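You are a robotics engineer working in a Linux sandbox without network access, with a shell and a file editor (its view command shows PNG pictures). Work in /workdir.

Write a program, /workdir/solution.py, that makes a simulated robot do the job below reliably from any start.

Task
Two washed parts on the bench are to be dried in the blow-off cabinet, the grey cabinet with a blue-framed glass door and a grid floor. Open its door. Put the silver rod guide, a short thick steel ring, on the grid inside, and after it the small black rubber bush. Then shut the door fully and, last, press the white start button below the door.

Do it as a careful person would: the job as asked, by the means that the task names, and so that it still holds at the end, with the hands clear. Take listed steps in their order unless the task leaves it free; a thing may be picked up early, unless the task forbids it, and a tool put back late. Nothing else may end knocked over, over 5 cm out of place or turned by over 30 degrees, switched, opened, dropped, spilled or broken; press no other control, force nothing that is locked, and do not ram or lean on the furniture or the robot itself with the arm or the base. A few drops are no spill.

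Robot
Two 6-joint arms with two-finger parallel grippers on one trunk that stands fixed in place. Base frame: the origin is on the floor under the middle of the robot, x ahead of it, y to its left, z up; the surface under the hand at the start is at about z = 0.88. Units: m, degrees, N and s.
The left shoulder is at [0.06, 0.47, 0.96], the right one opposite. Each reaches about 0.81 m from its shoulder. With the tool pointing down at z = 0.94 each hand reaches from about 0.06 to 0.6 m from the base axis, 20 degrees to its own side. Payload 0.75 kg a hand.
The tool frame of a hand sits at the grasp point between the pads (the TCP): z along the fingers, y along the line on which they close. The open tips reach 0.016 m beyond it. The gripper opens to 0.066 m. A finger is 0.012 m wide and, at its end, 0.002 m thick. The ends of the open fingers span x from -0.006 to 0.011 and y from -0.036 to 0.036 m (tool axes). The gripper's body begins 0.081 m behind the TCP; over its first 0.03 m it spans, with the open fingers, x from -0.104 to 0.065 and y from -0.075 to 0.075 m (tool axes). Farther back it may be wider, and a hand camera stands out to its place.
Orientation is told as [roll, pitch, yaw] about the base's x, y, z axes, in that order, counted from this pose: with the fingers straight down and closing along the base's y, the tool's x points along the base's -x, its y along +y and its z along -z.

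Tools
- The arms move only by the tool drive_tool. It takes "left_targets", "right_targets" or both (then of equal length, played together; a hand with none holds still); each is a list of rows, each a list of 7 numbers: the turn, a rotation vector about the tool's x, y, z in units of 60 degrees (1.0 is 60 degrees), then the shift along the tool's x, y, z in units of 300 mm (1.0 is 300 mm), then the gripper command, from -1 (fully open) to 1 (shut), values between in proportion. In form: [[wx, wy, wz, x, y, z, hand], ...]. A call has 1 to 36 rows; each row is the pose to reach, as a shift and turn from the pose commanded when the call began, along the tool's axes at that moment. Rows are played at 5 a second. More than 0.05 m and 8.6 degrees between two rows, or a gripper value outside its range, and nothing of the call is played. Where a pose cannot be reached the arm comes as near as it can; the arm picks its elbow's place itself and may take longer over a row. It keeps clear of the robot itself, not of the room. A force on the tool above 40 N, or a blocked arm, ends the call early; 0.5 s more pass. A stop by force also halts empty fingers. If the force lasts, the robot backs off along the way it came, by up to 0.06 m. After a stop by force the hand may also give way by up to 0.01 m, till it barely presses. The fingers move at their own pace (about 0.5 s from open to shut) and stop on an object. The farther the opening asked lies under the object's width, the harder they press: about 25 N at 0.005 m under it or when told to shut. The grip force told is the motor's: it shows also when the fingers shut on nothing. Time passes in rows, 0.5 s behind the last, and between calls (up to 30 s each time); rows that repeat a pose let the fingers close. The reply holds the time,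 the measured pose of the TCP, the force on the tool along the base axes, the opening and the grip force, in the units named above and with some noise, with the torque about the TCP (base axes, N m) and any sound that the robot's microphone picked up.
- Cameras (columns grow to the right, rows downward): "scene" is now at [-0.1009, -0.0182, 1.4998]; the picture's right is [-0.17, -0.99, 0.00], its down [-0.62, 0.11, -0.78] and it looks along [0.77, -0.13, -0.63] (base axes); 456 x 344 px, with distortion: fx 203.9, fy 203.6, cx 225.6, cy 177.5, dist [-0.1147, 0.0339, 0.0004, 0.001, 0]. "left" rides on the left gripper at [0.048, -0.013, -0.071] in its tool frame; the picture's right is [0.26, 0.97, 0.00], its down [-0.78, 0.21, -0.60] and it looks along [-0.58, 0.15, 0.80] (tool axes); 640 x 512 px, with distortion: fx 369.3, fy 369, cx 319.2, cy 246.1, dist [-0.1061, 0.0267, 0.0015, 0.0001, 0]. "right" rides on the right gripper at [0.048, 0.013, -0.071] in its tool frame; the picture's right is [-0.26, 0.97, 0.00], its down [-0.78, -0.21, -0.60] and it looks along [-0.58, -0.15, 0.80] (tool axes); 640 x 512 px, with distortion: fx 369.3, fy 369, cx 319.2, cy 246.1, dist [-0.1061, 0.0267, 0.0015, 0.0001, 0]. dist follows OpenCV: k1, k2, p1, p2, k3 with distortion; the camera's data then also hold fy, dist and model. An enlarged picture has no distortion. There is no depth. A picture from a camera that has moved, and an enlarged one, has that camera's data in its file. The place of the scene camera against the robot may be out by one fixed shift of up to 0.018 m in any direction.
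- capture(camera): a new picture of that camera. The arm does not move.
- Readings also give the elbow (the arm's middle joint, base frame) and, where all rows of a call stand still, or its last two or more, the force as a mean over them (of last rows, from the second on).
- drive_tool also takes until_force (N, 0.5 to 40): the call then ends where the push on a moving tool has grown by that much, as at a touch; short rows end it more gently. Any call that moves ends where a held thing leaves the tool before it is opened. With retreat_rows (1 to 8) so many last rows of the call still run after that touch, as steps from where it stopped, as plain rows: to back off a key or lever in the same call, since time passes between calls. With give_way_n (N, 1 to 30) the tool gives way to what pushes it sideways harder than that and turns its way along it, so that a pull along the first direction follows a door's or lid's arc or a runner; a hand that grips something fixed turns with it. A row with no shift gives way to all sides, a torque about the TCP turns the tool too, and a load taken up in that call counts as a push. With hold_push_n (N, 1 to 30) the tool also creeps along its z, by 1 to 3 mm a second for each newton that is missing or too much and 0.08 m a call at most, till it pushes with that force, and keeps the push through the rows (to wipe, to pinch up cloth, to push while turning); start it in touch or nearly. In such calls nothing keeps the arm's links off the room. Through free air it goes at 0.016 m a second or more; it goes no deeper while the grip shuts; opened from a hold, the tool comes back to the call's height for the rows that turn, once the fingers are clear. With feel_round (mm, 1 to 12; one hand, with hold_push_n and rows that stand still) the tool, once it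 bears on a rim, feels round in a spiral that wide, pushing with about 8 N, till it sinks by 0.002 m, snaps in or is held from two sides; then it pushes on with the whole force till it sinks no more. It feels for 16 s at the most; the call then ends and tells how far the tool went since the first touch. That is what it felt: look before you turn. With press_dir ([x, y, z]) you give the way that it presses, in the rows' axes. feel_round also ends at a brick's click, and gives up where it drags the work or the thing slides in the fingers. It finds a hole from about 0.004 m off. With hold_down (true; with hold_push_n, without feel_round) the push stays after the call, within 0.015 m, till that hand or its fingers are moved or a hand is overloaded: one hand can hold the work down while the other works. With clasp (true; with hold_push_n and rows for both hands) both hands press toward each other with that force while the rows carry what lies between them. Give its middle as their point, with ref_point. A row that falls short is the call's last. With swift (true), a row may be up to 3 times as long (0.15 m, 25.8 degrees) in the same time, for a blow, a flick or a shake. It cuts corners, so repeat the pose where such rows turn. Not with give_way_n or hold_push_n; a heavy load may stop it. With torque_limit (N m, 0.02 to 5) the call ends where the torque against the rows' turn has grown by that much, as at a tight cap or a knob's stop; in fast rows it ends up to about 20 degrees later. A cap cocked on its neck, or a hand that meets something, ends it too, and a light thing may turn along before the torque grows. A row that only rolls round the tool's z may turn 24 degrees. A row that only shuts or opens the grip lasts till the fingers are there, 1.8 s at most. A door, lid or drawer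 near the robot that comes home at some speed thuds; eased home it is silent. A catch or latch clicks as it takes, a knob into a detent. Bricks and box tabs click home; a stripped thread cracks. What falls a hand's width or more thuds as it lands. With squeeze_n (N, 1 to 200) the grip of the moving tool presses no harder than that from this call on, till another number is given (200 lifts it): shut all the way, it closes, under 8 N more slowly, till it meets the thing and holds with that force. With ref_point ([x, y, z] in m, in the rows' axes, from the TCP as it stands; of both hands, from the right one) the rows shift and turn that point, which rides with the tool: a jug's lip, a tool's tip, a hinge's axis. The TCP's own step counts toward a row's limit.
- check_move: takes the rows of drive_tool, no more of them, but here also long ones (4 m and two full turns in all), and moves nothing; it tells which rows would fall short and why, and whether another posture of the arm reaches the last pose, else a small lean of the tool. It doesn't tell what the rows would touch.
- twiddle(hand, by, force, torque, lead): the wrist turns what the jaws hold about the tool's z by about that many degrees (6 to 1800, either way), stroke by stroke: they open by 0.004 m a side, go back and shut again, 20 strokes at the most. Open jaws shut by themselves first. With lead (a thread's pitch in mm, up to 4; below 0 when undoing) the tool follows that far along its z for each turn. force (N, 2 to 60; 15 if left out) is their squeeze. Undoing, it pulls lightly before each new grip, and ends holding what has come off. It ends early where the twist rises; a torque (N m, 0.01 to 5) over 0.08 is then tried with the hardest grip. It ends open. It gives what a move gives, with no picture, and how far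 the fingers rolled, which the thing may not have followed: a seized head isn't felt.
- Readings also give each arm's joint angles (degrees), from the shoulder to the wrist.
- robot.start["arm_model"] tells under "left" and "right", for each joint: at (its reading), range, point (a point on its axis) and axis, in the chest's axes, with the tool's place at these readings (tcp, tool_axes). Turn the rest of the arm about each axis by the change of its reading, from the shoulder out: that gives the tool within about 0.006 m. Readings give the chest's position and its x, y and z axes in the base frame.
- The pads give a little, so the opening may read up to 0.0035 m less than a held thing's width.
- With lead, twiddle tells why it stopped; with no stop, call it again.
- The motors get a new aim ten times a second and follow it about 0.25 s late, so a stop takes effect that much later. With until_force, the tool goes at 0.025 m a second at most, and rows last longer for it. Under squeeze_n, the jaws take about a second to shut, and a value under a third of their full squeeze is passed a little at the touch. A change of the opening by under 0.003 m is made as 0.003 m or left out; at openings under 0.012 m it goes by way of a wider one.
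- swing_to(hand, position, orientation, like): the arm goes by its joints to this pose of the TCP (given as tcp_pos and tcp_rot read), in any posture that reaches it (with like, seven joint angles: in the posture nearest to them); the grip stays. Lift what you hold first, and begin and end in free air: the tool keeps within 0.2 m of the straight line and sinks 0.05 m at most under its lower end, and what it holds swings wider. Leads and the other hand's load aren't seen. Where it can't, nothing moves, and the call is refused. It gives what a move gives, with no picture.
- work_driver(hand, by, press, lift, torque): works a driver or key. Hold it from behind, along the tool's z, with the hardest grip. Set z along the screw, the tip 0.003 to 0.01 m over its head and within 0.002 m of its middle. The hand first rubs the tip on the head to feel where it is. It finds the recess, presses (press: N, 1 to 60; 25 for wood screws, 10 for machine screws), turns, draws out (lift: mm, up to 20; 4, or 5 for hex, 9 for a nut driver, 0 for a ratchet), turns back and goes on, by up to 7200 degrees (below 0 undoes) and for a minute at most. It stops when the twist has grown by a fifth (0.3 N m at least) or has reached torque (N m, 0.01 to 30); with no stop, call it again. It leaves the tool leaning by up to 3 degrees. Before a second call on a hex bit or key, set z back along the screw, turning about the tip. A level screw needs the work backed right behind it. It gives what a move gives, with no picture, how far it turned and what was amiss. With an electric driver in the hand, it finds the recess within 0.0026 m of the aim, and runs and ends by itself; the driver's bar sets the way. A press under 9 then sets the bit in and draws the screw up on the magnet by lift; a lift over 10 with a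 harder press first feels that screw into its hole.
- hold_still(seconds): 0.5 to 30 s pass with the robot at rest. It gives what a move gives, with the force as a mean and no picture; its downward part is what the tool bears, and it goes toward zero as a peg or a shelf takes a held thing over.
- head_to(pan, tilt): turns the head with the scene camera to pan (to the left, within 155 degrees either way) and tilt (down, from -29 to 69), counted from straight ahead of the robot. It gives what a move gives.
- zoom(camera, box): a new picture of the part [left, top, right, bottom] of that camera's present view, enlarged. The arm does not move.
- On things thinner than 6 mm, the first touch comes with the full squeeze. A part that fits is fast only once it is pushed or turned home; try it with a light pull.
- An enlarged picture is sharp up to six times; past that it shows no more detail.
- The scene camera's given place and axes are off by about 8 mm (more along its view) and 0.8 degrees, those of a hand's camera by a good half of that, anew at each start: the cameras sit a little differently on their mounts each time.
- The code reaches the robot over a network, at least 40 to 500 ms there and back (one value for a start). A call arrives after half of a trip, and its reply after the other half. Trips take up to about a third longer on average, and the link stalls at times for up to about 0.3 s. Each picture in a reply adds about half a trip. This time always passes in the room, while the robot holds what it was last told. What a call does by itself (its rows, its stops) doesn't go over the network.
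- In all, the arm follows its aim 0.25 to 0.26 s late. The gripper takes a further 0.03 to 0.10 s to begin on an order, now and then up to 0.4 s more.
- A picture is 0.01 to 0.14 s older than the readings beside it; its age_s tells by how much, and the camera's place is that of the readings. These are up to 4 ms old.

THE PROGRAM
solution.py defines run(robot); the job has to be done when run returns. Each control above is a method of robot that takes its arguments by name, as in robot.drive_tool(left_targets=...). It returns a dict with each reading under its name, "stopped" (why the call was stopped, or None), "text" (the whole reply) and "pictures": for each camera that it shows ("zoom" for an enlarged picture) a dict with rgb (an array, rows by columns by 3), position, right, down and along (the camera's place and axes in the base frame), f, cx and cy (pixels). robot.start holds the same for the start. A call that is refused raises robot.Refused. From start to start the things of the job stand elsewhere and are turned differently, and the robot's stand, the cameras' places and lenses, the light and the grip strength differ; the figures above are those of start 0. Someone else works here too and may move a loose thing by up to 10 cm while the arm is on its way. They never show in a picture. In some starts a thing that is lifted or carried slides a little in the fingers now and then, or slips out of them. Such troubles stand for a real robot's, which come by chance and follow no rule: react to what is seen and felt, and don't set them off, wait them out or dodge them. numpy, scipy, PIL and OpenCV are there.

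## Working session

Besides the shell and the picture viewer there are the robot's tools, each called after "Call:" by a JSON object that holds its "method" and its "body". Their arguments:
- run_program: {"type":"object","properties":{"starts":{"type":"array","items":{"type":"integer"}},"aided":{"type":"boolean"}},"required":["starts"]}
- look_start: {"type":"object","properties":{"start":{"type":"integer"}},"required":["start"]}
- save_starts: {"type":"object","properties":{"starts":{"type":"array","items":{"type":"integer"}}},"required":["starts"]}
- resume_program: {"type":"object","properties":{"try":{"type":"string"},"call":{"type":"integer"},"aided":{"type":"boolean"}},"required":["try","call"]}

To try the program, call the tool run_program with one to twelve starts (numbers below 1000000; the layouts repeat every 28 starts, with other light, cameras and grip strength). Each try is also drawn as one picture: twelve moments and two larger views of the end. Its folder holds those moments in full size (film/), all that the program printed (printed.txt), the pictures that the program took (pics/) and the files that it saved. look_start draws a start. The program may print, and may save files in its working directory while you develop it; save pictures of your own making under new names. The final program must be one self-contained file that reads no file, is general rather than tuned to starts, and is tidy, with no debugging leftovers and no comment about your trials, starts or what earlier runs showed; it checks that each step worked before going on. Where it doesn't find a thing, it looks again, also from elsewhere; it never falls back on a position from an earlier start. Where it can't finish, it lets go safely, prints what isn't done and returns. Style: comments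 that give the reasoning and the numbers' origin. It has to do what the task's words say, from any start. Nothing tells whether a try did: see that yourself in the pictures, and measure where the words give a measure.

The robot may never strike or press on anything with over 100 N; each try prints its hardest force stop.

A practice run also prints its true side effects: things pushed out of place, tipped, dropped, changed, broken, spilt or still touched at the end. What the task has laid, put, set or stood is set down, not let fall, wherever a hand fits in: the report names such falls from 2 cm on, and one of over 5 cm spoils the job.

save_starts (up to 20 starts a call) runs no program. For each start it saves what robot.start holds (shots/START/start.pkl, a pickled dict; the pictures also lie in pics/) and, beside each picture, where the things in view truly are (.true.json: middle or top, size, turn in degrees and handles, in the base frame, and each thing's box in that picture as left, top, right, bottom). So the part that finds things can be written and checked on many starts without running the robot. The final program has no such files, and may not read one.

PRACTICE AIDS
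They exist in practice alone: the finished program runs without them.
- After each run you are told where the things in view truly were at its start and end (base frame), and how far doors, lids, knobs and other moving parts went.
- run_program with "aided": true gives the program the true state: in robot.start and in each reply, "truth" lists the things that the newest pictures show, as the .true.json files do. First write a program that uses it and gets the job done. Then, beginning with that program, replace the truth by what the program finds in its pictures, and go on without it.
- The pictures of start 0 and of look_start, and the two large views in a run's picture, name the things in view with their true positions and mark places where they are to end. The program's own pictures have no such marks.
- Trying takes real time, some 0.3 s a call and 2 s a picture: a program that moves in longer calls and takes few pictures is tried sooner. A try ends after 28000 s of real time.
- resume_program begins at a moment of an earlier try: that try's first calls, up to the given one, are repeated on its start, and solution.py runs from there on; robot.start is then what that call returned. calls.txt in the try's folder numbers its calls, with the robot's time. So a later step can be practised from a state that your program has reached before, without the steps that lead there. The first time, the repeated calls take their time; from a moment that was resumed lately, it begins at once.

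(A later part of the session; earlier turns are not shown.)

```bash
cd /workdir; sed -n 1,330p solution.py
```

```text
"""Dry the rod guide and the rubber bush in the blow-off cabinet.

The right hand pulls the door ajar by its handle and pushes it wide open, then sets the two parts
on the grid. The left hand swings the door most of the way back, the right hand presses it home
and presses START.

The arms' readings are a centimetre and some degrees off, so every aim is taken by eye: outline
models of the cabinet, the parts and the robot's own fingers are fitted to the edges in the
pictures. Lengths are in metres and angles in degrees throughout.
"""
import itertools

import cv2
import numpy as np
from scipy.ndimage import map_coordinates
from scipy.optimize import least_squares
from scipy.spatial.transform import Rotation

# The cabinet, measured in enlarged pictures. Its frame has the origin on the floor under the
# hinge, x into the cabinet (the shut door's face is x = 0), y to the left and z up.
BENCH_Z = 0.88
BENCH_EDGE_X = -0.165
GRID_X, GRID_Y, GRID_Z = 0.04, (-0.378, -0.038), 1.012       # its front edge, sides and top
DOOR = ((0.0, 0.015), (-0.418, 0.002), (1.004, 1.320))      # x, y and z ranges
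WINDOW = ((-0.373, -0.043), (1.049, 1.275))                 # y and z ranges
# Corners (y, z) of the blue plate with the buttons, less its two labels and its display.
PANEL = [(-0.308, 0.8875), (-0.2755, 0.8875), (-0.2755, 0.8955), (-0.2305, 0.8955),
         (-0.2305, 0.8875), (-0.1855, 0.8875), (-0.1855, 0.8955), (-0.1405, 0.8955),
         (-0.1405, 0.8875), (-0.108, 0.8875), (-0.108, 0.9925), (-0.141, 0.9925),
         (-0.141, 0.947), (-0.275, 0.947), (-0.275, 0.9925), (-0.308, 0.9925)]
BEZELS = [(-0.163, 0.915), (-0.253, 0.915)]                 # 30 mm rings round START and STOP
HANDLE = np.array([-0.038, -0.396, 1.162])                  # middle of the upright 12 mm bar
START_BUTTON = np.array([-0.013, -0.163, 0.915])            # middle of its 22 mm face
LAMPS = np.array([[-0.008, -0.123, 0.969], [-0.008, -0.293, 0.977]])    # amber and green
DISPLAY = np.array([-0.005, -0.208, 0.969])

# Outline of an open finger as the hand camera sees it, in tool axes: along its upper edge to the
# tip, across the tip and back along the pad. Triangulated from the two mirror-image fingers.
FINGER = np.array([[0.0123, 0.0422, -0.0057], [0.0077, 0.0331, 0.0162],
                   [-0.0025, 0.0330, 0.0160], [-0.0210, 0.0377, -0.0397]])
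TIP = np.array([0.0026, 0.0, 0.016])     # middle between the fingertips, in tool axes
FULL_OPENING = 0.066


class Failed(Exception):
    """A step could not be done; the text says what was seen or felt."""


# ---------------------------------------------------------------------------------- poses

def frame(position=(0, 0, 0), axes=np.eye(3)):
    pose = np.eye(4)
    pose[:3, :3], pose[:3, 3] = axes, position
    return pose


def turn(axis, *angles):
    return Rotation.from_euler(axis, angles if len(angles) > 1 else angles[0],
                               degrees=True).as_matrix()


def rotvec(vector):
    return Rotation.from_rotvec(vector, degrees=True).as_matrix()


def rotvec_of(axes):
    return Rotation.from_matrix(axes).as_rotvec(degrees=True)


def apply(pose, points):
    return np.asarray(points, float) @ pose[:3, :3].T + pose[:3, 3]


def unit(vectors):
    return vectors / np.maximum(np.linalg.norm(vectors, axis=-1, keepdims=True), 1e-12)


def shifted(pose, shift):
    return frame(pose[:3, 3] + shift, pose[:3, :3])


def nudged(pose, error):
    """The pose moved by error[:3] and turned about its own origin by error[3:]."""
    return frame(pose[:3, 3] + error[:3], rotvec(error[3:]) @ pose[:3, :3])


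def difference(pose, other):
    """The error that nudges `other` onto `pose`."""
    return np.r_[pose[:3, 3] - other[:3, 3], rotvec_of(pose[:3, :3] @ other[:3, :3].T)]


def tool_axes(roll, pitch, yaw):
    return turn("xyz", roll, pitch, yaw) @ np.diag([-1.0, 1.0, -1.0])


def tip_pose(tip, tilt, yaw):
    """Tool pose with the fingertips at `tip`, leaning `tilt` from straight down toward `yaw`."""
    axes = tool_axes(0, -tilt, yaw)
    return frame(np.asarray(tip) - axes @ TIP, axes)


def backed(pose, distance):
    return shifted(pose, -distance * pose[:3, 2])


def swung(cabinet, angle):
    """Frame of the door when it stands open by `angle`."""
    return cabinet @ frame(axes=turn("z", -angle))


def spot_under(pose):
    """The point of the bench or the grid that lies under a part."""
    return np.r_[pose[:2, 3], GRID_Z if pose[2, 3] > GRID_Z else BENCH_Z]


# --------------------------------------------------------------------------------- vision

class View:
    """A picture with its lens and the pose of its camera (x right, y down, z along)."""

    def __init__(self, picture):
        self.rgb = np.asarray(picture["rgb"], np.float32)
        axes = np.column_stack([picture["right"], picture["down"], picture["along"]])
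        self.pose = frame(picture["position"], Rotation.from_matrix(axes).as_matrix())
        self.focal = np.array([picture["f"], picture.get("fy", picture["f"])], float)
        self.centre = np.array([picture["cx"], picture["cy"]], float)
        self.distortion = np.array(picture.get("dist", np.zeros(5)), float)
        self.size = np.array(self.rgb.shape[1::-1])
        self.hidden = np.zeros(self.rgb.shape[:2], bool)

    def project(self, points, pose=None):
        pose = self.pose if pose is None else pose
        local = (np.asarray(points, float) - pose[:3, 3]) @ pose[:3, :3]
        # Points behind the camera are thrown far outside the picture.
        x, y = np.moveaxis(np.where(local[..., 2:] > 0.01, local[..., :2], 1.0)
                           / np.maximum(local[..., 2:], 0.01), -1, 0)
        k1, k2, p1, p2, k3 = self.distortion
        r2 = np.minimum(x * x + y * y, 3.0)
        radial = 1 + r2 * (k1 + r2 * (k2 + r2 * k3))
        return np.stack([x * radial + 2 * p1 * x * y + p2 * (r2 + 2 * x * x),
                         y * radial + 2 * p2 * x * y + p1 * (r2 + 2 * y * y)],
                        -1) * self.focal + self.centre

    def normals(self, points, along, outward, pose=None):
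        """Pixels of edge points and the unit normals there that point out of the thing."""
        pixels = self.project(points, pose)
        tangent = self.project(points + 0.001 * along, pose) - pixels
        normal = unit(tangent[..., ::-1] * [1, -1])
        side = ((self.project(points + 0.001 * outward, pose) - pixels) * normal).sum(-1)
        return pixels, normal * np.where(side < 0, -1, 1)[..., None]

    def pixels_per_metre(self, point):
        return self.focal[0] / max((point - self.pose[:3, 3]) @ self.pose[:3, 2], 0.02)

    def masked(self, image):
        return np.where(self.hidden, np.nan, image)

    def blueness(self):
        """About 0.35 on the blue paint and under 0.12 on grey, however bright the light is."""
        rgb = cv2.GaussianBlur(self.rgb, (0, 0), 0.8)
        return self.masked((rgb[..., 2] - rgb[..., :2].mean(-1)) / (rgb.sum(-1) + 30))

    def log_brightness(self, blur=1.0):
        return self.masked(np.log(cv2.GaussianBlur(self.rgb.max(-1), (0, 0), blur) + 15))


def sample(image, pixels):
    """The image's values at these pixels; NaN outside it."""
    return map_coordinates(image, [pixels[..., 1], pixels[..., 0]], order=1, cval=np.nan)


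def contrast(image, pixels, normals, gap):
    """How much the image falls from `gap` pixels inside each edge point to as far outside."""
    return np.nan_to_num(sample(image, pixels - gap * normals)
                         - sample(image, pixels + gap * normals))


def fit_edges(image, outline, start, spread, reaches, least_step):
    """Adjust the parameters of outline(x) -> (pixels, normals) till it lies on the image's edges.

    `spread` tells how far each parameter may be from zero, `reaches` how many pixels to search
    in each round. Returns the parameters and which points found an edge within 1.5 pixels.
    """
    x, spread = np.array(start, float), np.array(spread, float)
    for reach in reaches:
        pixels, normals = outline(x)
        offsets = np.arange(-reach, reach + 0.1, 0.25)
        steps = contrast(image, pixels[:, None] + offsets[:, None] * normals[:, None],
                         normals[:, None], 1.5)
        # Of two like edges the nearer one is the likelier.
        best = (steps * (1 - 0.5 * (offsets / (reach + 1)) ** 2)).argmax(1)
        found = steps[np.arange(len(best)), best] > least_step
        edges = pixels + offsets[best, None] * normals

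        def misses(x):
            return ((outline(x)[0] - edges) * normals).sum(1)

        # Far out, misses count little, so that strays cannot pull the fit away.
        scale = max(1.0, reach / 5)

        def residuals(x):
            miss = misses(x)[found] / scale
            return np.r_[miss / (1 + miss ** 2) ** 0.3, x / spread]

        x = least_squares(residuals, x, x_scale=spread, max_nfev=12).x
    return x, found & (np.abs(misses(x)) < 1.5)


def plate_edges(corners, front, back, spacing):
    """Points round a plate's face, its thickness, and the directions along and out of it.

    The corners (y, z) run so that the plate lies on their left; round a hole they run backward.
    """
    corners = np.array([[front, y, z] for y, z in corners])
    rows = []
    for corner, side in zip(corners, np.roll(corners, -1, 0) - corners):
        count = max(1, round(np.linalg.norm(side) / spacing))
        rows += [(corner + (k + 0.5) / count * side, [back - front, 0, 0], unit(side),
                  np.cross(unit(side), [1, 0, 0])) for k in range(count)]
    return np.array(rows).transpose(1, 0, 2)


def rectangle(y, z):
    return [(y[0], z[0]), (y[1], z[0]), (y[1], z[1]), (y[0], z[1])]


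def circle(radius, count):
    angles = np.linspace(0, 2 * np.pi, count, endpoint=False)
    return radius * np.column_stack([np.cos(angles), np.sin(angles)])


DOOR_EDGES = np.hstack([plate_edges(rectangle(*DOOR[1:]), *DOOR[0], 0.012),
                        plate_edges(rectangle(*WINDOW)[::-1], *DOOR[0], 0.012)])
PANEL_EDGES = np.hstack([plate_edges(PANEL, -0.003, -0.003, 0.007)] + [
    plate_edges(middle + circle(0.015, 16)[::-1], -0.006, -0.006, 0.007) for middle in BEZELS])


def blue_outline(view, plates, camera=None):
    """Borders of blue plates, given as (edges, frame), as (pixels, normals) in the view."""
    points, depth, along, outward = np.concatenate(
        [edges @ pose[:3, :3].T + np.eye(4)[0, :, None, None] * pose[:3, 3]
         for edges, pose in plates], 1)
    front, normals = view.normals(points, along, outward, camera)
    back = view.project(points + depth, camera)
    # A plate is blue on its sides too, so the border is its front or its back edge,
    # whichever stands out farther.
    return np.where((((back - front) * normals).sum(1) > 0)[:, None], back, front), normals


def cabinet_outline(view, cabinet, angle, camera=None):
    return blue_outline(view, [(DOOR_EDGES, swung(cabinet, angle)), (PANEL_EDGES, cabinet)],
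                        camera)


def blue_support(blue, outline, gap):
    """Share of an outline that has blue inside and none outside (a step of 0.15 counts fully)."""
    return np.clip(contrast(blue, *outline, gap) / 0.15, -1, 1).mean()


def search_cabinet(view):
    """Rough pose of the shut cabinet anywhere within the arms' reach, and its support."""
    blue = view.blueness()
    poses = [frame([x, y, 0], turn("z", yaw))
             for x in np.arange(0.30, 0.70, 0.02) for y in np.arange(-0.2, 0.5, 0.015)
             for yaw in (-16, -8, 0, 8, 16)]
    # Frame bars are 45 mm wide; looking 15 mm to each side bridges the grid's steps.
    scores = [blue_support(blue, blue_outline(view, [(DOOR_EDGES[:, ::4], pose)]),
                           0.015 * view.pixels_per_metre(apply(pose, HANDLE))) for pose in poses]
    return poses[np.argmax(scores)], max(scores)


def fit_cabinet(view, cabinet):
    """Fit the shut cabinet. Returns its pose, the camera's true pose and the share that fits.

    The cabinet stands level on a bench of known height, so what the picture says against that
    is put down to the camera's height and lean.
    """
    def unpack(x):
        return nudged(cabinet, np.r_[x[:2], 0, 0, 0, x[2]]), \
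            nudged(view.pose, np.r_[0, 0, x[3:], 0])

    def outline(x):
        pose, camera = unpack(x)
        return cabinet_outline(view, pose, 0, camera)

    reach = 0.025 * view.pixels_per_metre(apply(cabinet, HANDLE))
    x, fits = fit_edges(view.blueness(), outline, np.zeros(6), [0.05, 0.05, 8, 0.015, 1, 1],
                        (reach, reach, reach / 2, reach / 4, 2, 2), 0.07)
    return *unpack(x), fits.mean()


def fit_door(view, cabinet, angles):
    """Which of these angles the door stands at, refined, and the share of its outline that fits."""
    blue = view.blueness()
    gap = max(2.0, 0.006 * view.pixels_per_metre(apply(cabinet, HANDLE)))
    rough = max(angles, key=lambda angle: blue_support(
        blue, blue_outline(view, [(DOOR_EDGES, swung(cabinet, angle))]), gap))
    # The camera's pose may yield a little; the fixed panel and the hinge side hold it in place.
    x, fits = fit_edges(
        blue, lambda x: cabinet_outline(view, cabinet, rough + x[0], nudged(view.pose, x[1:])),
        np.zeros(7), [5, 0.002, 0.002, 0.002, 0.15, 0.15, 0.15], (2 * gap, gap, 2, 2), 0.07)
    return rough + x[0], fits[:DOOR_EDGES.shape[1]].mean()


def best_shift(image, pixels, normals, reach, step, gap):
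    """Score and shift (in pixels) at which an outline has the most contrast across it."""
    shifts = np.mgrid[-reach:reach + 1:step, -reach:reach + 1:step].reshape(2, -1).T
    scores = np.clip(contrast(image, pixels + shifts[:, None], normals, gap), -1, 1).sum(1)
    return scores.max(), shifts[scores.argmax()]


def fit_camera(view, cabinet, angle, angle_spread):
    """True pose of a hand camera and the door's angle from the blue edges.

    Also returns how many of the outline's points fit, and how many are in the picture.
    """
    def outline(x):
        return cabinet_outline(view, cabinet, angle + x[6], nudged(view.pose, x[:6]))

    # The hand may be 6 degrees off, which is 40 pixels: too far for edges to find each other.
    # So the outline is first slid over the picture, at several ranges.
    blue = view.blueness()
    tries = []
    for depth in (-0.02, -0.01, 0, 0.01, 0.02):
        ahead = depth * view.pose[:3, 2]
        pixels, normals = outline(np.r_[ahead, 0, 0, 0, 0])
        near = np.all((pixels > -64) & (pixels < view.size + 64), 1)
        score, shift = best_shift(blue / 0.15, pixels[near], normals[near], 64, 4, 6)
        right, down = np.degrees(shift / view.focal)
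        tries.append((score, (*ahead, *view.pose[:3, :3] @ [down, -right, 0], 0)))
```

View /workdir/runs/021_start2801/film.png

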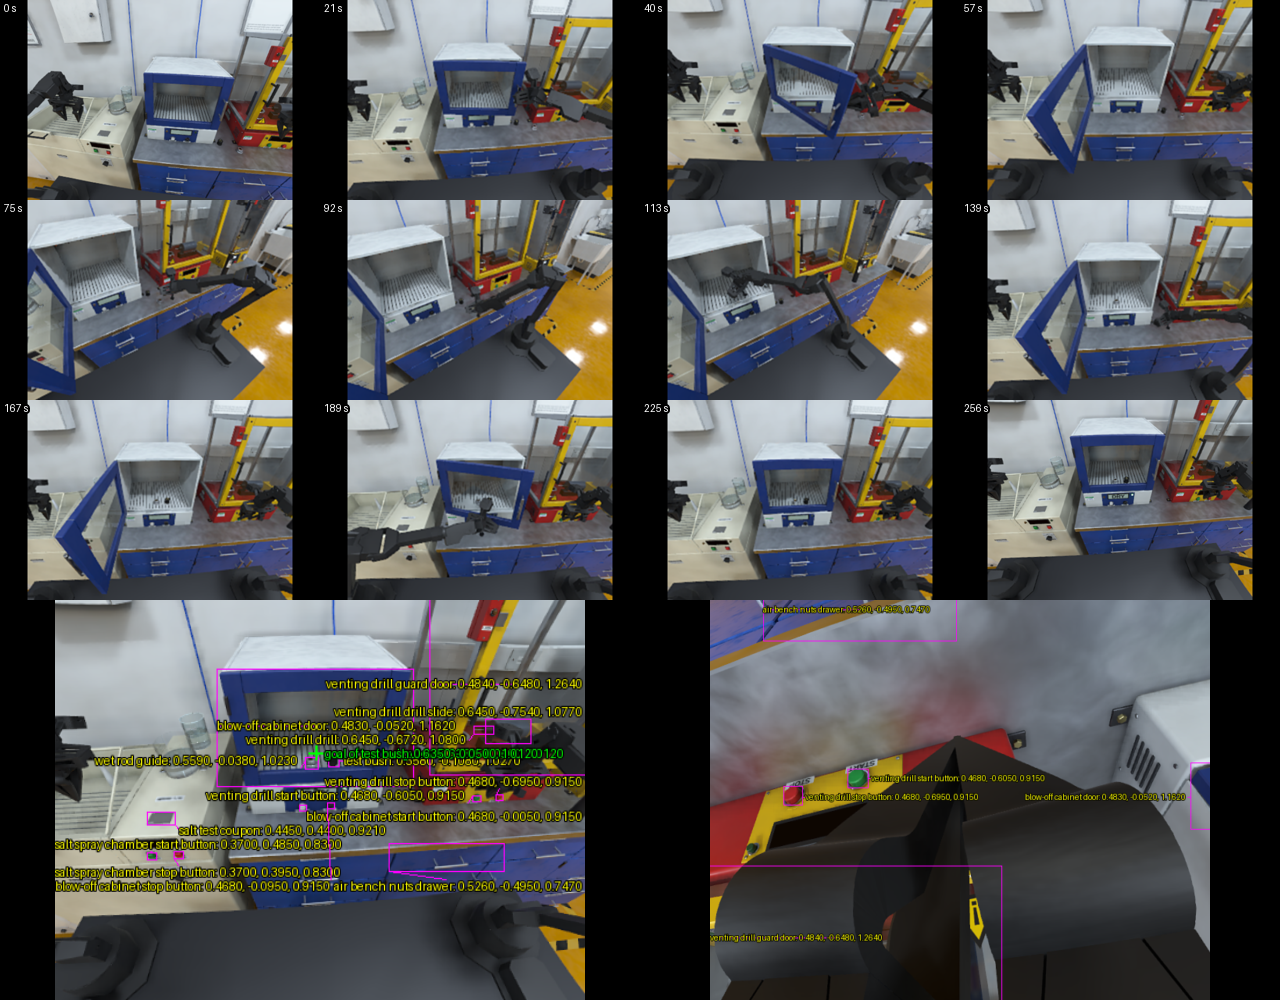

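```bash
cd /workdir; sed -n 330,900p solution.py
```

```text
        tries.append((score, (*ahead, *view.pose[:3, :3] @ [down, -right, 0], 0)))
    fitted = [fit_edges(blue, outline, start, [0.012] * 3 + [3] * 3 + [angle_spread],
                        (24, 16, 10, 6, 3, 3), 0.06) for _, start in sorted(tries)[-3:]]
    x, fits = max(fitted, key=lambda fit: fit[1].sum())
    in_view = np.isfinite(sample(blue, outline(x)[0])).sum()
    return nudged(view.pose, x[:6]), angle + x[6], int(fits.sum()), in_view


def fit_mount(view):
    """True pose of a hand camera in its tool frame, from the outline of the open fingers.

    view.pose is the nominal pose in the tool frame. Also returns the share that fits.
    """
    points, along, outward = [], [], []
    for corners in (FINGER, FINGER * [1, -1, 1]):
        for a, b, count, out in zip(corners, corners[1:], (14, 6, 14),
                                    ([1, 0, 0], [0, 0, 1], [-1, 0, 0])):
            points += [a + share * (b - a) for share in np.linspace(0.15, 0.85, count)]
            along += [unit(b - a)] * count
            outward += [out] * count
    edges = np.array(points), np.array(along), np.array(outward)

    def outline(x):
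        return view.normals(*edges, nudged(view.pose, x))

    # The mount is up to 12 mm off each way; try them all roughly before fitting.
    darkness = -view.log_brightness()
    tries = []
    for depth in np.arange(-0.012, 0.0121, 0.003):
        ahead = depth * view.pose[:3, 2]
        score, shift = best_shift(darkness, *outline(np.r_[ahead, 0, 0, 0]), 60, 3, 4)
        aside = view.pose[:3, :2] @ shift / view.pixels_per_metre(TIP - ahead)
        tries.append((score, tuple(ahead - aside)))
    x, fits = fit_edges(darkness, outline, [*max(tries)[1], 0, 0, 0],
                        [0.003] * 3 + [0.35] * 3, (8, 5, 3), 0.2)
    return nudged(view.pose, x), fits.mean()


class Part:
    """A round part with a brass-lined bore, given by its profile [(radius, height), ...]."""

    def __init__(self, name, profile, bore, tip_height, shades, handicap):
        self.name, self.profile, self.bore = name, np.array(profile), bore
        self.tip_height = tip_height    # where the fingertips hold it, above its foot
        self.shades = shades            # least and most of its brightness over its floor's
        self.handicap = handicap        # taken off its score when it is matched on its side
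        self.radius, self.height = self.profile.max(0)

    def standing(self, spot):
        """Its frame (origin in its middle, z along its axis) when it stands upright on a spot."""
        return frame(spot + [0, 0, self.height / 2])

    def points(self):
        """Points round its rims, in its own frame."""
        return np.array([[x, y, z - self.height / 2] for radius, z in self.profile[[0, 1, -2, -1]]
                         for x, y in circle(radius, 8)])

    def fallen(self, spot):
        """Its frames upside down and on its side, where it leans on the rims of its two ends."""
        (r0, z0), (r1, z1) = self.profile[1], self.profile[-2]
        lean = np.arctan2(r0 - r1, z1 - z0)
        middle = r0 * np.cos(lean) - (self.height / 2 - z0) * np.sin(lean)
        return [self.standing(spot) @ frame(axes=turn("x", 180))] + [
            frame(spot + [0, 0, middle], turn("yz", 90 + np.degrees(lean), yaw))
            for yaw in range(0, 360, 15)]

    def grasp(self, pose, tilt, yaw):
        """Tool pose that holds it at this pose; a fallen one is held 9 mm above the floor."""
        height = self.tip_height if pose[2, 2] > 0.9 else 0.009
        # The fingertips go 4 mm past its axis, so that this crosses the middle of the pads.
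        tip = spot_under(pose) + [0, 0, height] + 0.004 * turn("z", yaw)[:, 0]
        return tip_pose(tip, tilt, yaw)

    def edges(self, eye):
        """Its edges as seen from `eye`, in its own frame: points, tangents, outward directions."""
        eye = eye + [0, 0, self.height / 2]
        bearing = np.arctan2(eye[1], eye[0])
        angles = bearing + np.radians(np.arange(0, 360, 12))
        radial = np.column_stack([np.cos(angles), np.sin(angles), 0 * angles])
        up = np.array([0.0, 0.0, 1.0])
        rims = [*self.profile, *itertools.product(self.bore, (0, self.height))]
        rows = [(radius * out + z * up, np.cross(up, out), out)
                for radius, z in rims for out in radial]
        for (radius, bottom), (_, top) in zip(self.profile, self.profile[1:]):
            graze = np.arccos(min(1.0, radius / max(np.hypot(*eye[:2]), 1e-6)))
            for angle in (bearing - graze, bearing + graze):
                out = np.array([np.cos(angle), np.sin(angle), 0])
                rows += [(radius * out + z * up, up, out)
                         for z in np.arange(bottom + 0.002, top - 0.002, 0.002)]
        points, along, outward = np.array(rows).transpose(1, 0, 2)
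        # An edge is hidden where the sight line to it passes through the part.
        steps = np.arange(0.0005, 0.04, 0.001)[:, None]
        sight = points[:, None] + steps * unit(eye - points)[:, None]
        girth = np.interp(sight[..., 2], self.profile[:, 1], self.profile[:, 0], 0, 0)
        seen = (np.hypot(sight[..., 0], sight[..., 1]) > girth - 1e-4).all(1)
        return points[seen] - [0, 0, self.height / 2], along[seen], outward[seen]

    def edges_at(self, pose, view):
        points, along, outward = self.edges(apply(np.linalg.inv(pose), view.pose[:3, 3]))
        return apply(pose, points), along @ pose[:3, :3].T, outward @ pose[:3, :3].T


# Profiles fitted to close-ups. The guide is held by its boss, the fingertips' lower corner 3 mm
# clear of its flange; the bush is held low on its waist, so that its upper lip lies over the pads.
# Black rubber has about a third of its floor's brightness, steel more than half. So any outline
# on a black patch tells much, while among the many outlines of a lying guide one fits by chance.
GUIDE = Part("rod guide", [(0.0205, 0), (0.0205, 0.0077), (0.0195, 0.0087), (0.0144, 0.0087),
                           (0.0144, 0.021), (0.0134, 0.022)], bore=(0.0061, 0.0074),
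             tip_height=0.015, shades=(0.46, np.inf), handicap=0.15)
BUSH = Part("rubber bush", [(0.0148, 0), (0.016, 0.003), (0.0144, 0.006), (0.0144, 0.024),
                            (0.016, 0.027), (0.0148, 0.030)], bore=(0.0047, 0.008),
            tip_height=0.011, shades=(0, 0.52), handicap=0.0)


def edge_field(view, point):
    """Edge direction at each pixel as (cos 2a, sin 2a), weighted from 0 (none) to 1 (clear).

    Polished steel mirrors the bench, so its edges are faint and of either sign: only their
    direction is used, and anything well above the picture's grain counts as an edge.
    """
    blur = max(0.8, 0.0005 * view.pixels_per_metre(point))     # half a millimetre at the point
    smooth = cv2.GaussianBlur(view.rgb, (0, 0), blur)
    gx, gy = cv2.Sobel(smooth, -1, 1, 0) / 8, cv2.Sobel(smooth, -1, 0, 1) / 8
    power = (gx * gx + gy * gy).sum(-1)
    floor = max(12 * np.percentile(power, 30), (2.0 / blur) ** 2)
    return [view.masked(cv2.GaussianBlur(term.sum(-1) / (power + floor), (0, 0), 0.6 * blur))
            for term in (gx * gx - gy * gy, 2 * gx * gy)]


def edge_support(field, view, edges, slides):
    """How well the field follows these edges (1 at best), for each of these shifts of them."""
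    nx, ny = view.normals(*edges)[1].T
    wanted = np.column_stack([nx * nx - ny * ny, 2 * nx * ny])
    # With the outline's prevailing direction taken out, plain stripes like the grid's score low.
    bias = wanted.mean(0)
    weights = (wanted - bias) / (1 - bias @ bias) / len(wanted)
    scores = []
    for batch in np.array_split(slides, len(slides) // 2000 + 1):
        pixels = view.project(edges[0] + batch[:, None])
        scores.append(sum(np.nan_to_num(sample(field[k], pixels)) @ weights[:, k] for k in (0, 1)))
    return np.concatenate(scores)


def shade(view, brightness, middles):
    """Brightness of a part's body over that of its surroundings, for each of these places."""
    ring = circle(1, 12) @ view.pose[:3, :2].T
    inner, outer = (np.median(np.nan_to_num(
        sample(brightness, view.project(middles[:, None] + radius * ring)), nan=4.5), 1)
        for radius in (0.011, 0.028))
    return np.exp(inner - outer)


def search_part(view, part, spot, room, fallen):
    """Score and pose of the best match within 0.15 m of `spot` on the level floor there."""
    field, brightness = edge_field(view, spot), view.log_brightness()
    margin = 0.04 * view.pixels_per_metre(spot)
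    # The part looks alike within a 60 mm tile, so one outline is slid over each tile.
    slides = np.mgrid[-0.03:0.03:0.0015, -0.03:0.03:0.0015, 0:1].reshape(3, -1).T
    best = (0.0, None)
    for tile in spot + np.mgrid[-0.12:0.13:0.06, -0.12:0.13:0.06, 0:1].reshape(3, -1).T:
        pixel = view.project(tile)
        if np.any(pixel < -margin) or np.any(pixel > view.size + margin):
            continue
        # Only places count that have the part's shade, a floor under them and nothing in the way.
        middles = tile + slides + [0, 0, part.height / 2]
        shades = shade(view, brightness, middles)
        likely = slides[(part.shades[0] < shades) & (shades < part.shades[1])
                        & (np.abs(room.distances(middles) - 0.014) < 0.006)]
        if not len(likely):
            continue
        for pose in part.fallen(tile) if fallen else [part.standing(tile)]:
            scores = edge_support(field, view, part.edges_at(pose, view), likely)
            score = scores.max() - part.handicap * (abs(pose[2, 2]) < 0.9)
            if score > best[0]:
                best = (score, shifted(pose, likely[scores.argmax()]))
    return best


def track_part(view, part, pose, reach):
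    """Score and pose of the best match within `reach` of `pose` in any direction.

    Along the sight line only the part's size tells where it is, so the steps are longer there.
    """
    field, brightness = edge_field(view, pose[:3, 3]), view.log_brightness()
    along = unit(pose[:3, 3] - view.pose[:3, 3])
    right = unit(np.cross(view.pose[:3, 1], along))
    axes = np.array([right, np.cross(along, right), 2.5 * along])
    for radius, step in ((reach, reach / 25), (0.004, 0.0004)):
        count = int(radius / step)
        slides = step * (np.indices([2 * count + 1] * 3).reshape(3, -1).T - count) @ axes
        slides = slides[np.linalg.norm(slides, axis=1) <= radius]
        # The two parts' outlines are much alike, but from close by the rubber has under half of
        # its surroundings' brightness and the steel over three quarters.
        black = shade(view, brightness, pose[:3, 3] + slides) < 0.62
        scores = edge_support(field, view, part.edges_at(pose, view), slides)
        scores[black != (part is BUSH)] = 0
        pose = shifted(pose, slides[scores.argmax()])
    return scores.max(), pose


# ------------------------------------------------------------------------------- the arms

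def shell(x, y, z, step=0.0125):
    """Points over the faces of a box."""
    axes = [np.linspace(a, b, int(np.ceil((b - a) / step)) + 1) for a, b in (x, y, z)]
    points = np.array(list(itertools.product(*axes)))
    return points[((points == points.min(0)) | (points == points.max(0))).any(1)]


def finger_points(opening):
    """Edges of the two fingers, which grow from 10 x 2 mm at the tip to 65 x 42 mm at the root."""
    return np.array([[x, side * (opening / 2 + y), TIP[2] - back]
                     for back in np.linspace(0, 0.097, 9) for side in (-1, 1)
                     for x in (-0.0025 - 0.33 * back, 0.0077 + 0.24 * back)
                     for y in (0, 0.002 + 0.41 * back)])


# The gripper's body with its rails, the camera on its +x side and the bracket on its -x side.
HAND_POINTS = np.vstack([shell((-0.035, 0.045), (-0.075, 0.075), (-0.111, -0.081), 0.02),
                         shell((0.04, 0.065), (0.0, 0.026), (-0.09, -0.066), 0.02),
                         shell((-0.104, -0.04), (-0.025, 0.025), (-0.135, -0.088), 0.02)])
LINK_RADIUS = 0.04                  # half the thickness of upper arm and forearm
HEAD_POST = np.array([-0.21, 0.0])  # the axis that the scene camera circles as the head pans


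class Room:
    """What the arms must keep clear of, as boxes (frame, x, y and z ranges).

    The machines beside the cabinet are given in its frame, as generous boxes. The floor that
    the hand is working on is left out by sinking it 30 mm.
    """

    def __init__(self, cabinet, angle, parts=(), floor=None):
        base, door = np.eye(4), swung(cabinet, angle)
        bench, grid = (z - 0.03 * (z == floor) for z in (BENCH_Z, GRID_Z))
        boxes = [
            (cabinet, (BENCH_EDGE_X, 0.6), (-1.5, 0.06), (0.8, bench)),
            (cabinet, (0, 0.34), DOOR[1], (0.8, grid)),                     # plinth and grid
            (cabinet, (-0.013, 0), (-0.27, -0.15), (0.9, 0.93)),            # buttons
            (cabinet, (0.015, 0.34), (-0.418, -0.398), DOOR[2]),            # side walls
            (cabinet, (0.015, 0.34), (-0.018, 0.002), DOOR[2]),
            (cabinet, (0.015, 0.34), DOOR[1], (1.30, 1.32)),                # roof
            (cabinet, (0.14, 0.34), DOOR[1], (1.25, 1.30)),                 # nozzle bar
            (door, *DOOR),
            (door, (-0.044, 0), (-0.402, -0.39), (1.105, 1.22)),            # handle
            (cabinet, (-0.005, 0.5), (-1.3, -0.565), (0.8, 1.6)),           # drill, to the right
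            (cabinet, (-0.046, 0), (-0.602, -0.584), (1.18, 1.35)),         # its handle
            (cabinet, (-0.014, 0), (-0.87, -0.745), (0.9, 0.93)),           # its buttons
            (cabinet, (-0.11, 0.5), (0.12, 1.2), (0.0, 0.95)),              # salt spray chamber
            (cabinet, (0.05, 0.5), (0.12, 0.45), (0.9, 1.08)),              # glassware on it
            (base, (-0.25, 0.16), (-0.62, 0.62), (0, 0.835)),               # own platform
            (base, HEAD_POST[0] + np.array([-0.03, 0.03]), (-0.03, 0.03), (0.8, 1.6)),
            (base, (-0.27, -0.08), (-0.1, 0.1), (1.45, 1.65))]              # own head
        boxes += [(pose, *np.outer([part.radius, part.radius, part.height / 2], [-1, 1]))
                  for part, pose in parts]
        self.cabinet = cabinet
        self.inverses = np.array([np.linalg.inv(box[0]) for box in boxes])
        self.ranges = np.array([box[1:] for box in boxes], float)

    def distances(self, points):
        """Distance of each point from the nearest box; negative inside one."""
        local = points @ self.inverses[:, :3, :3].transpose(0, 2, 1) + self.inverses[:, None, :3, 3]
        out = np.maximum(self.ranges[:, None, :, 0] - local, local - self.ranges[:, None, :, 1])
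        return (np.linalg.norm(np.maximum(out, 0), axis=2) + np.minimum(out.max(2), 0)).min(0)


class Arm:
    """One arm. Poses given to it are true poses; `error` nudges a read pose onto the true one."""

    def __init__(self, robot, side):
        self.robot, self.side = robot, side
< truncated lines 272-287 >
        self.reply = reply
        self.read = frame(reply[f"{self.side}_tcp_pos"], tool_axes(*reply[f"{self.side}_tcp_rot"]))
        self.opening = reply[f"{self.side}_opening"]
        self.clicks += "click" in str(reply.get("heard"))
        self.adrift |= "out of reach" in reply["text"]

    @property
    def pose(self):
        """The true pose that the tool has got to."""
        return nudged(self.read, self.error)

    @property
    def aim(self):
        """The true pose that the motors are asked for."""
        return nudged(self.command, self.error)

    def posture(self, pose):
        """Pan, rise of upper arm and forearm, and the three wrist angles; None if out of reach."""
        pose = nudged(pose, -self.error)
        wrist = backed(pose, self.hand)[:3, 3] - self.shoulder
        span = np.linalg.norm(wrist)
        if not 0.1 < span < self.upper + self.fore:
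            return None
        rise = np.arcsin(wrist[2] / span)
        at_shoulder, at_wrist = (np.arccos((a * a + span * span - b * b) / (2 * a * span))
                                 for a, b in ((self.upper, self.fore), (self.fore, self.upper)))
        pan, upper, fore = np.degrees([np.arctan2(wrist[1], wrist[0]), rise + at_shoulder,
                                       rise - at_wrist])
        m = turn("ZY", pan, -fore).T @ pose[:3, [2, 1, 0]] * [1, 1, -1]
        return np.r_[pan, upper, fore, np.degrees([np.arctan2(m[1, 0], -m[2, 0]),
                     np.arccos(np.clip(m[0, 0], -1, 1)), np.arctan2(m[0, 1], m[0, 2])])]

    def links(self, posture):
        """Elbow, wrist and true tool pose at this posture."""
        pan, upper, fore = posture[:3]
        forearm = turn("ZY", pan, -fore)
        elbow = self.shoulder + self.upper * turn("ZY", pan, -upper)[:, 0]
        wrist = elbow + self.fore * forearm[:, 0]
        axes = (forearm @ turn("XYX", *posture[3:]) * [1, 1, -1])[:, ::-1]
        return elbow, wrist, nudged(frame(wrist + self.hand * axes[:, 2], axes), self.error)

    def ease(self, posture):
        """Degrees to spare before a joint's end or a posture in which the arm steers badly."""
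        if posture is None:
            return -90.0
        pan, upper, fore, roll, bend, twist = posture
        joints = np.array([pan, self.upright - upper, 90 - self.upright + upper - fore,
                           roll, bend, twist])
        off_axis = np.hypot(*(self.links(posture)[1] - self.shoulder)[:2])
        # Small moves need wide swings with the wrist or the elbow straight, with the wrist rolled
        # over, and near the pan axis.
        return min((joints - self.limits[:, 0]).min(), (self.limits[:, 1] - joints).min(),
                   bend, (upper - fore - 15) / 1.5, 125 - abs(roll), 300 * (off_axis - 0.05))

    def clearance(self, room, posture, opening=None):
        """Least distance of the arm, its hand and its load from the room and from itself."""
        elbow, wrist, pose = self.links(posture)
        fingers = finger_points(self.opening if opening is None else opening)
        hand = apply(pose, np.vstack([HAND_POINTS, fingers, self.load]))
        links = np.vstack([np.linspace(elbow, wrist, 12) + self.error[:3],
                           np.linspace(wrist + self.error[:3], backed(pose, 0.14)[:3, 3], 4)])
        own = np.vstack([np.linspace(self.shoulder - [0, 0, 0.12], self.shoulder, 5),
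                         np.linspace(self.shoulder, elbow, 8)]) + self.error[:3]
        radii = np.r_[[0.065] * 5, [LINK_RADIUS] * 8]
        return min(room.distances(hand).min(), room.distances(links).min() - LINK_RADIUS,
                   (np.linalg.norm(hand[:, None] - own, axis=2) - radii).min())

    def comfort(self, room, poses, opening):
        """The worst of these poses: 1 stands for 25 mm of clearance and 18 degrees of ease."""
        postures = [self.posture(pose) for pose in poses]
        ease = min(map(self.ease, postures)) / 18
        if ease <= 0:
            return ease - 1
        return min(ease, *(self.clearance(room, q, opening) / 0.025 for q in postures))

    def play(self, poses):
        """Send these true poses as rows. Returns why the arm was stopped, or None."""
        grip = float(np.clip(1 - 2 * self.wanted_opening / FULL_OPENING, -1, 1))
        aims = [nudged(pose, -self.error) for pose in poses]
        for first in range(0, len(aims), 36):
            batch = aims[first:first + 36]
            steps = [np.linalg.inv(self.command) @ aim for aim in batch]
            rows = [np.r_[rotvec_of(step[:3, :3]) / 60, step[:3, 3] / 0.3, grip].tolist()
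                    for step in steps]
            self.take(self.robot.drive_tool(**{f"{self.side}_targets": rows}))
            self.way += batch
            if self.reply["stopped"]:
                self.command, self.adrift = self.read, True
                return self.reply["stopped"]
            self.command = batch[-1]
        return None

    def regain_aim(self):
        """Set the motors' aim anew, in free air: a stop or a short row shifts it a centimetre."""
        if self.adrift:
            angles = Rotation.from_matrix(self.command[:3, :3] @ tool_axes(0, 0, 0))
            self.take(self.robot.swing_to(
                hand=self.side, position=self.command[:3, 3].tolist(),
                orientation=angles.as_euler("xyz", degrees=True).tolist(),
                like=list(self.reply[f"{self.side}_joint angles"])))
            self.adrift = False

    def move(self, *poses, speed=0.12, rest=1):
        """Go along straight lines through these poses and rest there for `rest` rows.

        Rows are played at 5 a second, and turn by 6 of the 8.6 degrees that are allowed.
        """
        rows = [self.aim]
        for pose in poses:
            start = rows[-1]
            step = difference(pose, start)
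            count = int(np.ceil(max(5 * np.linalg.norm(step[:3]) / speed,
                                    np.linalg.norm(step[3:]) / 6, 1)))
            rows += [nudged(start, step * (k + 1) / count) for k in range(count)]
        return self.play(rows[1:] + rows[-1:] * rest)

    def settle(self, pose, tolerance=0.002, run_up=0.0):
        """Move to the pose, aiming as far past it as the arm trails. Returns any stop's reason.

        Friction swallows a small step back, but acts alike on each run-up along the fingers.
        """
        for _ in range(4):
            if np.linalg.norm(pose[:3, 3] - self.pose[:3, 3]) < tolerance:
                break
            # Friction holds the arm back by 12 mm at most; more would only press on something.
            lag = self.aim[:3, 3] - self.pose[:3, 3]
            aim = shifted(pose, lag * 0.012 / max(0.012, np.linalg.norm(lag)))
            stopped = self.move(backed(aim, run_up), aim, speed=0.06)
            if stopped:
                return stopped
        return None

    def grip(self, opening):
        """Stand still while the fingers move, which takes them about 0.6 s."""
        self.wanted_opening = opening
        self.play([self.aim] * 3)

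    def sweep(self, postures):
        """Postures along straight lines in joint space, at most 30 mm and 6 degrees apart."""
        path = [postures[0]]
        for a, b in zip(postures, postures[1:]):
            probes = [self.links(q)[2] for q in np.linspace(a, b, 7)]
            steps = np.array([difference(*pair) for pair in zip(probes[1:], probes)])
            count = max(6 * np.linalg.norm(steps[:, :3], axis=1).max() / 0.03,
                        np.linalg.norm(steps[:, 3:], axis=1).max(), np.abs(b - a).max() / 8, 1)
            path += list(np.linspace(a, b, int(np.ceil(count)) + 1)[1:])
        return path

    def plan(self, room, goal, margin=0.025):
        """Shortest of a set of detours to the goal that keeps the margin, or else the widest."""
        start = self.aim
        ends = [self.posture(start), self.posture(goal)]
        if ends[0] is None or ends[1] is None:
            raise Failed(f"the {self.side} hand cannot reach {goal[:3, 3].round(3)}")
        # A way that starts or ends close to something cannot keep more than that.
        margin = min(margin, *(self.clearance(room, end) - 0.002 for end in ends))

        def detours(pose, end, other):
            # Back off from this end, or take on the other end's shape before swinging round.
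            vias = [self.posture(shifted(backed(pose, back), room.cabinet[:3, :3] @ [-out, 0, up]))
                    for back, out, up in itertools.product((0, 0.07), (0, 0.05, 0.1),
                                                           (-0.06, 0, 0.06, 0.13))]
            vias += [np.r_[pan, other[1:]] for pan in np.linspace(end[0], other[0], 4)[:3]]
            return [(via, self.links(via)[2][:3, 3]) for via in vias
                    if self.ease(via) > 5 and self.clearance(room, via) >= margin]

        def length(pair):
            corners = [start[:3, 3], pair[0][1], pair[1][1], goal[:3, 3]]
            return np.linalg.norm(np.diff(corners, axis=0), axis=1).sum()

        def width(path, floor):
            least = np.inf
            for posture in path[len(path) // 2:] + path[:len(path) // 2]:
                least = min(least, self.clearance(room, posture))
                if least < floor:
                    break
            return least

        best = self.sweep(ends)
        widest = width(best, -np.inf)
        if widest < margin:
            pairs = itertools.product(detours(start, *ends), detours(goal, *ends[::-1]))
            for (leave, _), (arrive, _) in sorted(pairs, key=length):
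                path = self.sweep([ends[0], leave, arrive, ends[1]])
                clear = width(path, widest)
                if clear > widest:
                    best, widest = path, clear
                if widest >= margin:
                    break
        # The boxes are generous, so a few millimetres will do where there is no wider way.
        if widest < min(margin, 0.008) - 0.002:
            raise Failed(f"no clear way for the {self.side} hand to {goal[:3, 3].round(3)}")
        return [self.links(posture)[2] for posture in best[1:]]

    def travel(self, room, goal):
        """Go to the goal through free air."""
        path, self.way = self.plan(room, goal), [self.command]
        stopped = self.play(path + [goal])
        if stopped:
            raise Failed(f"the {self.side} arm was {stopped.split(';')[0]}")

    def retrace(self, room):
        """Go back the way the hand came, by 40 mm at least and until it is clear of the room."""
        way = [nudged(aim, self.error) for aim in self.way]
        apart = np.array([np.linalg.norm(pose[:3, 3] - self.pose[:3, 3]) for pose in way])
        here = np.flatnonzero(apart < apart.min() + 0.005)[0]
        clear = next((k for k in range(here, 0, -1) if apart[k] > 0.04
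                      and self.comfort(room, [way[k]], self.opening) > 0.8), 0)
        self.move(*way[clear:here + 1][::-1], speed=0.06)
        self.way = self.way[:clear + 1]


# -------------------------------------------------------------------------------- the job

AJAR = 42           # the handle is pulled this far; beyond it the wrist would near the head's post
WIDE_OPEN = 92      # square to the cabinet, well short of the hinge's stop at 110
NEARLY_SHUT = 28    # from here on the right hand reaches the door's outer face
# A part's own outline scores 0.5 to 0.75 (see edge_support), chance matches about 0.2.
SEEN, SURE = 0.3, 0.45
LOOK_FROM = (0.075, 0.035, 0.0)     # distances short of a grasp at which the hand takes aim
RUN_UP = 0.025              # twice as far as friction lets the arm trail
PICK_OPENING = 0.054        # 11 mm a side round the bush, narrow enough to pass the other part
RELEASE_OPENING = 0.044     # about what the fingers open to as they let go of a part
CARRY_HEIGHT = 0.035        # over the grid; the outstretched arm sags by up to 25 mm


def choose(options, enough=1.0):
    """The first of these (merit, ...) tuples that is good enough, or else the best of them."""
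    best = None
    for option in options:
        if best is None or option[0] > best[0]:
            best = option
        if option[0] >= enough:
            break
    return best


class Job:
    """The steps of the job. Places count as true where the scene camera puts them."""

    def __init__(self, robot):
        self.robot = robot
        self.right, self.left = Arm(robot, "right"), Arm(robot, "left")
        self.left_home = self.left.aim
        self.cabinet, self.angle = None, 0.0    # the cabinet's frame and its door's angle
        self.places = {}                        # where each part was last seen
        self.doubted = np.zeros(3)              # the last place that the head had to confirm
        self.held, self.tilt = None, None       # the part last taken, and the tool's tilt at that
        self.head_fix, self.head_lift = np.eye(3), np.zeros(3)  # scene camera's turn and shift
        self.mount, self.mount_share = None, 0.0    # right camera in its tool frame, and its fit

    # -- looking

    def glance(self, point, width):
        """Turn the head to a point and return an enlarged picture that spans `width` there."""
        start = self.robot.start["pictures"]["scene"]
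        offset = point[:2] - HEAD_POST
        ahead = np.linalg.norm(offset) - np.linalg.norm(start["position"][:2] - HEAD_POST)
        below = start["position"][2] - point[2]
        self.robot.head_to(pan=float(np.degrees(np.arctan2(offset[1], offset[0]))),
                           tilt=float(np.clip(np.degrees(np.arctan2(below, ahead)), -25, 68)))
        centre, size = np.array([start["cx"], start["cy"]]), np.array(start["rgb"].shape[1::-1])
        half = start["f"] * width / 2 / np.hypot(ahead, below) * size / size[0]
        box = np.r_[np.maximum(centre - half, 0), np.minimum(centre + half, size)]
        reply = self.robot.zoom(camera="scene", box=[int(edge) for edge in box])
        view = View(reply["pictures"]["zoom"])
        view.pose = frame(view.pose[:3, 3] + self.head_lift, view.pose[:3, :3] @ self.head_fix)
        return view

    def hand_view(self):
        """Picture of the right hand's camera at its true pose, fingers and load blanked out."""
        arm = self.right
        view = View(self.robot.capture(camera="right")["pictures"]["right"])
        # Against a dark background the fingers fit badly, so later pictures get their turn.
        if self.mount_share < 0.93 and arm.opening > FULL_OPENING - 0.001:
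            self.calibrate_mount(view)
        view.pose = arm.pose @ self.mount
        fingers = finger_points(arm.opening)
        fingers = fingers[fingers[:, 2] > -0.05]
        hidden = np.zeros(view.hidden.shape, np.uint8)
        for points in (fingers[fingers[:, 1] <= 0], fingers[fingers[:, 1] >= 0], arm.load):
            if len(points):
                pixels = view.project(points, self.mount)
                cv2.fillConvexPoly(hidden, cv2.convexHull(pixels.astype(np.int32)), 1)
```

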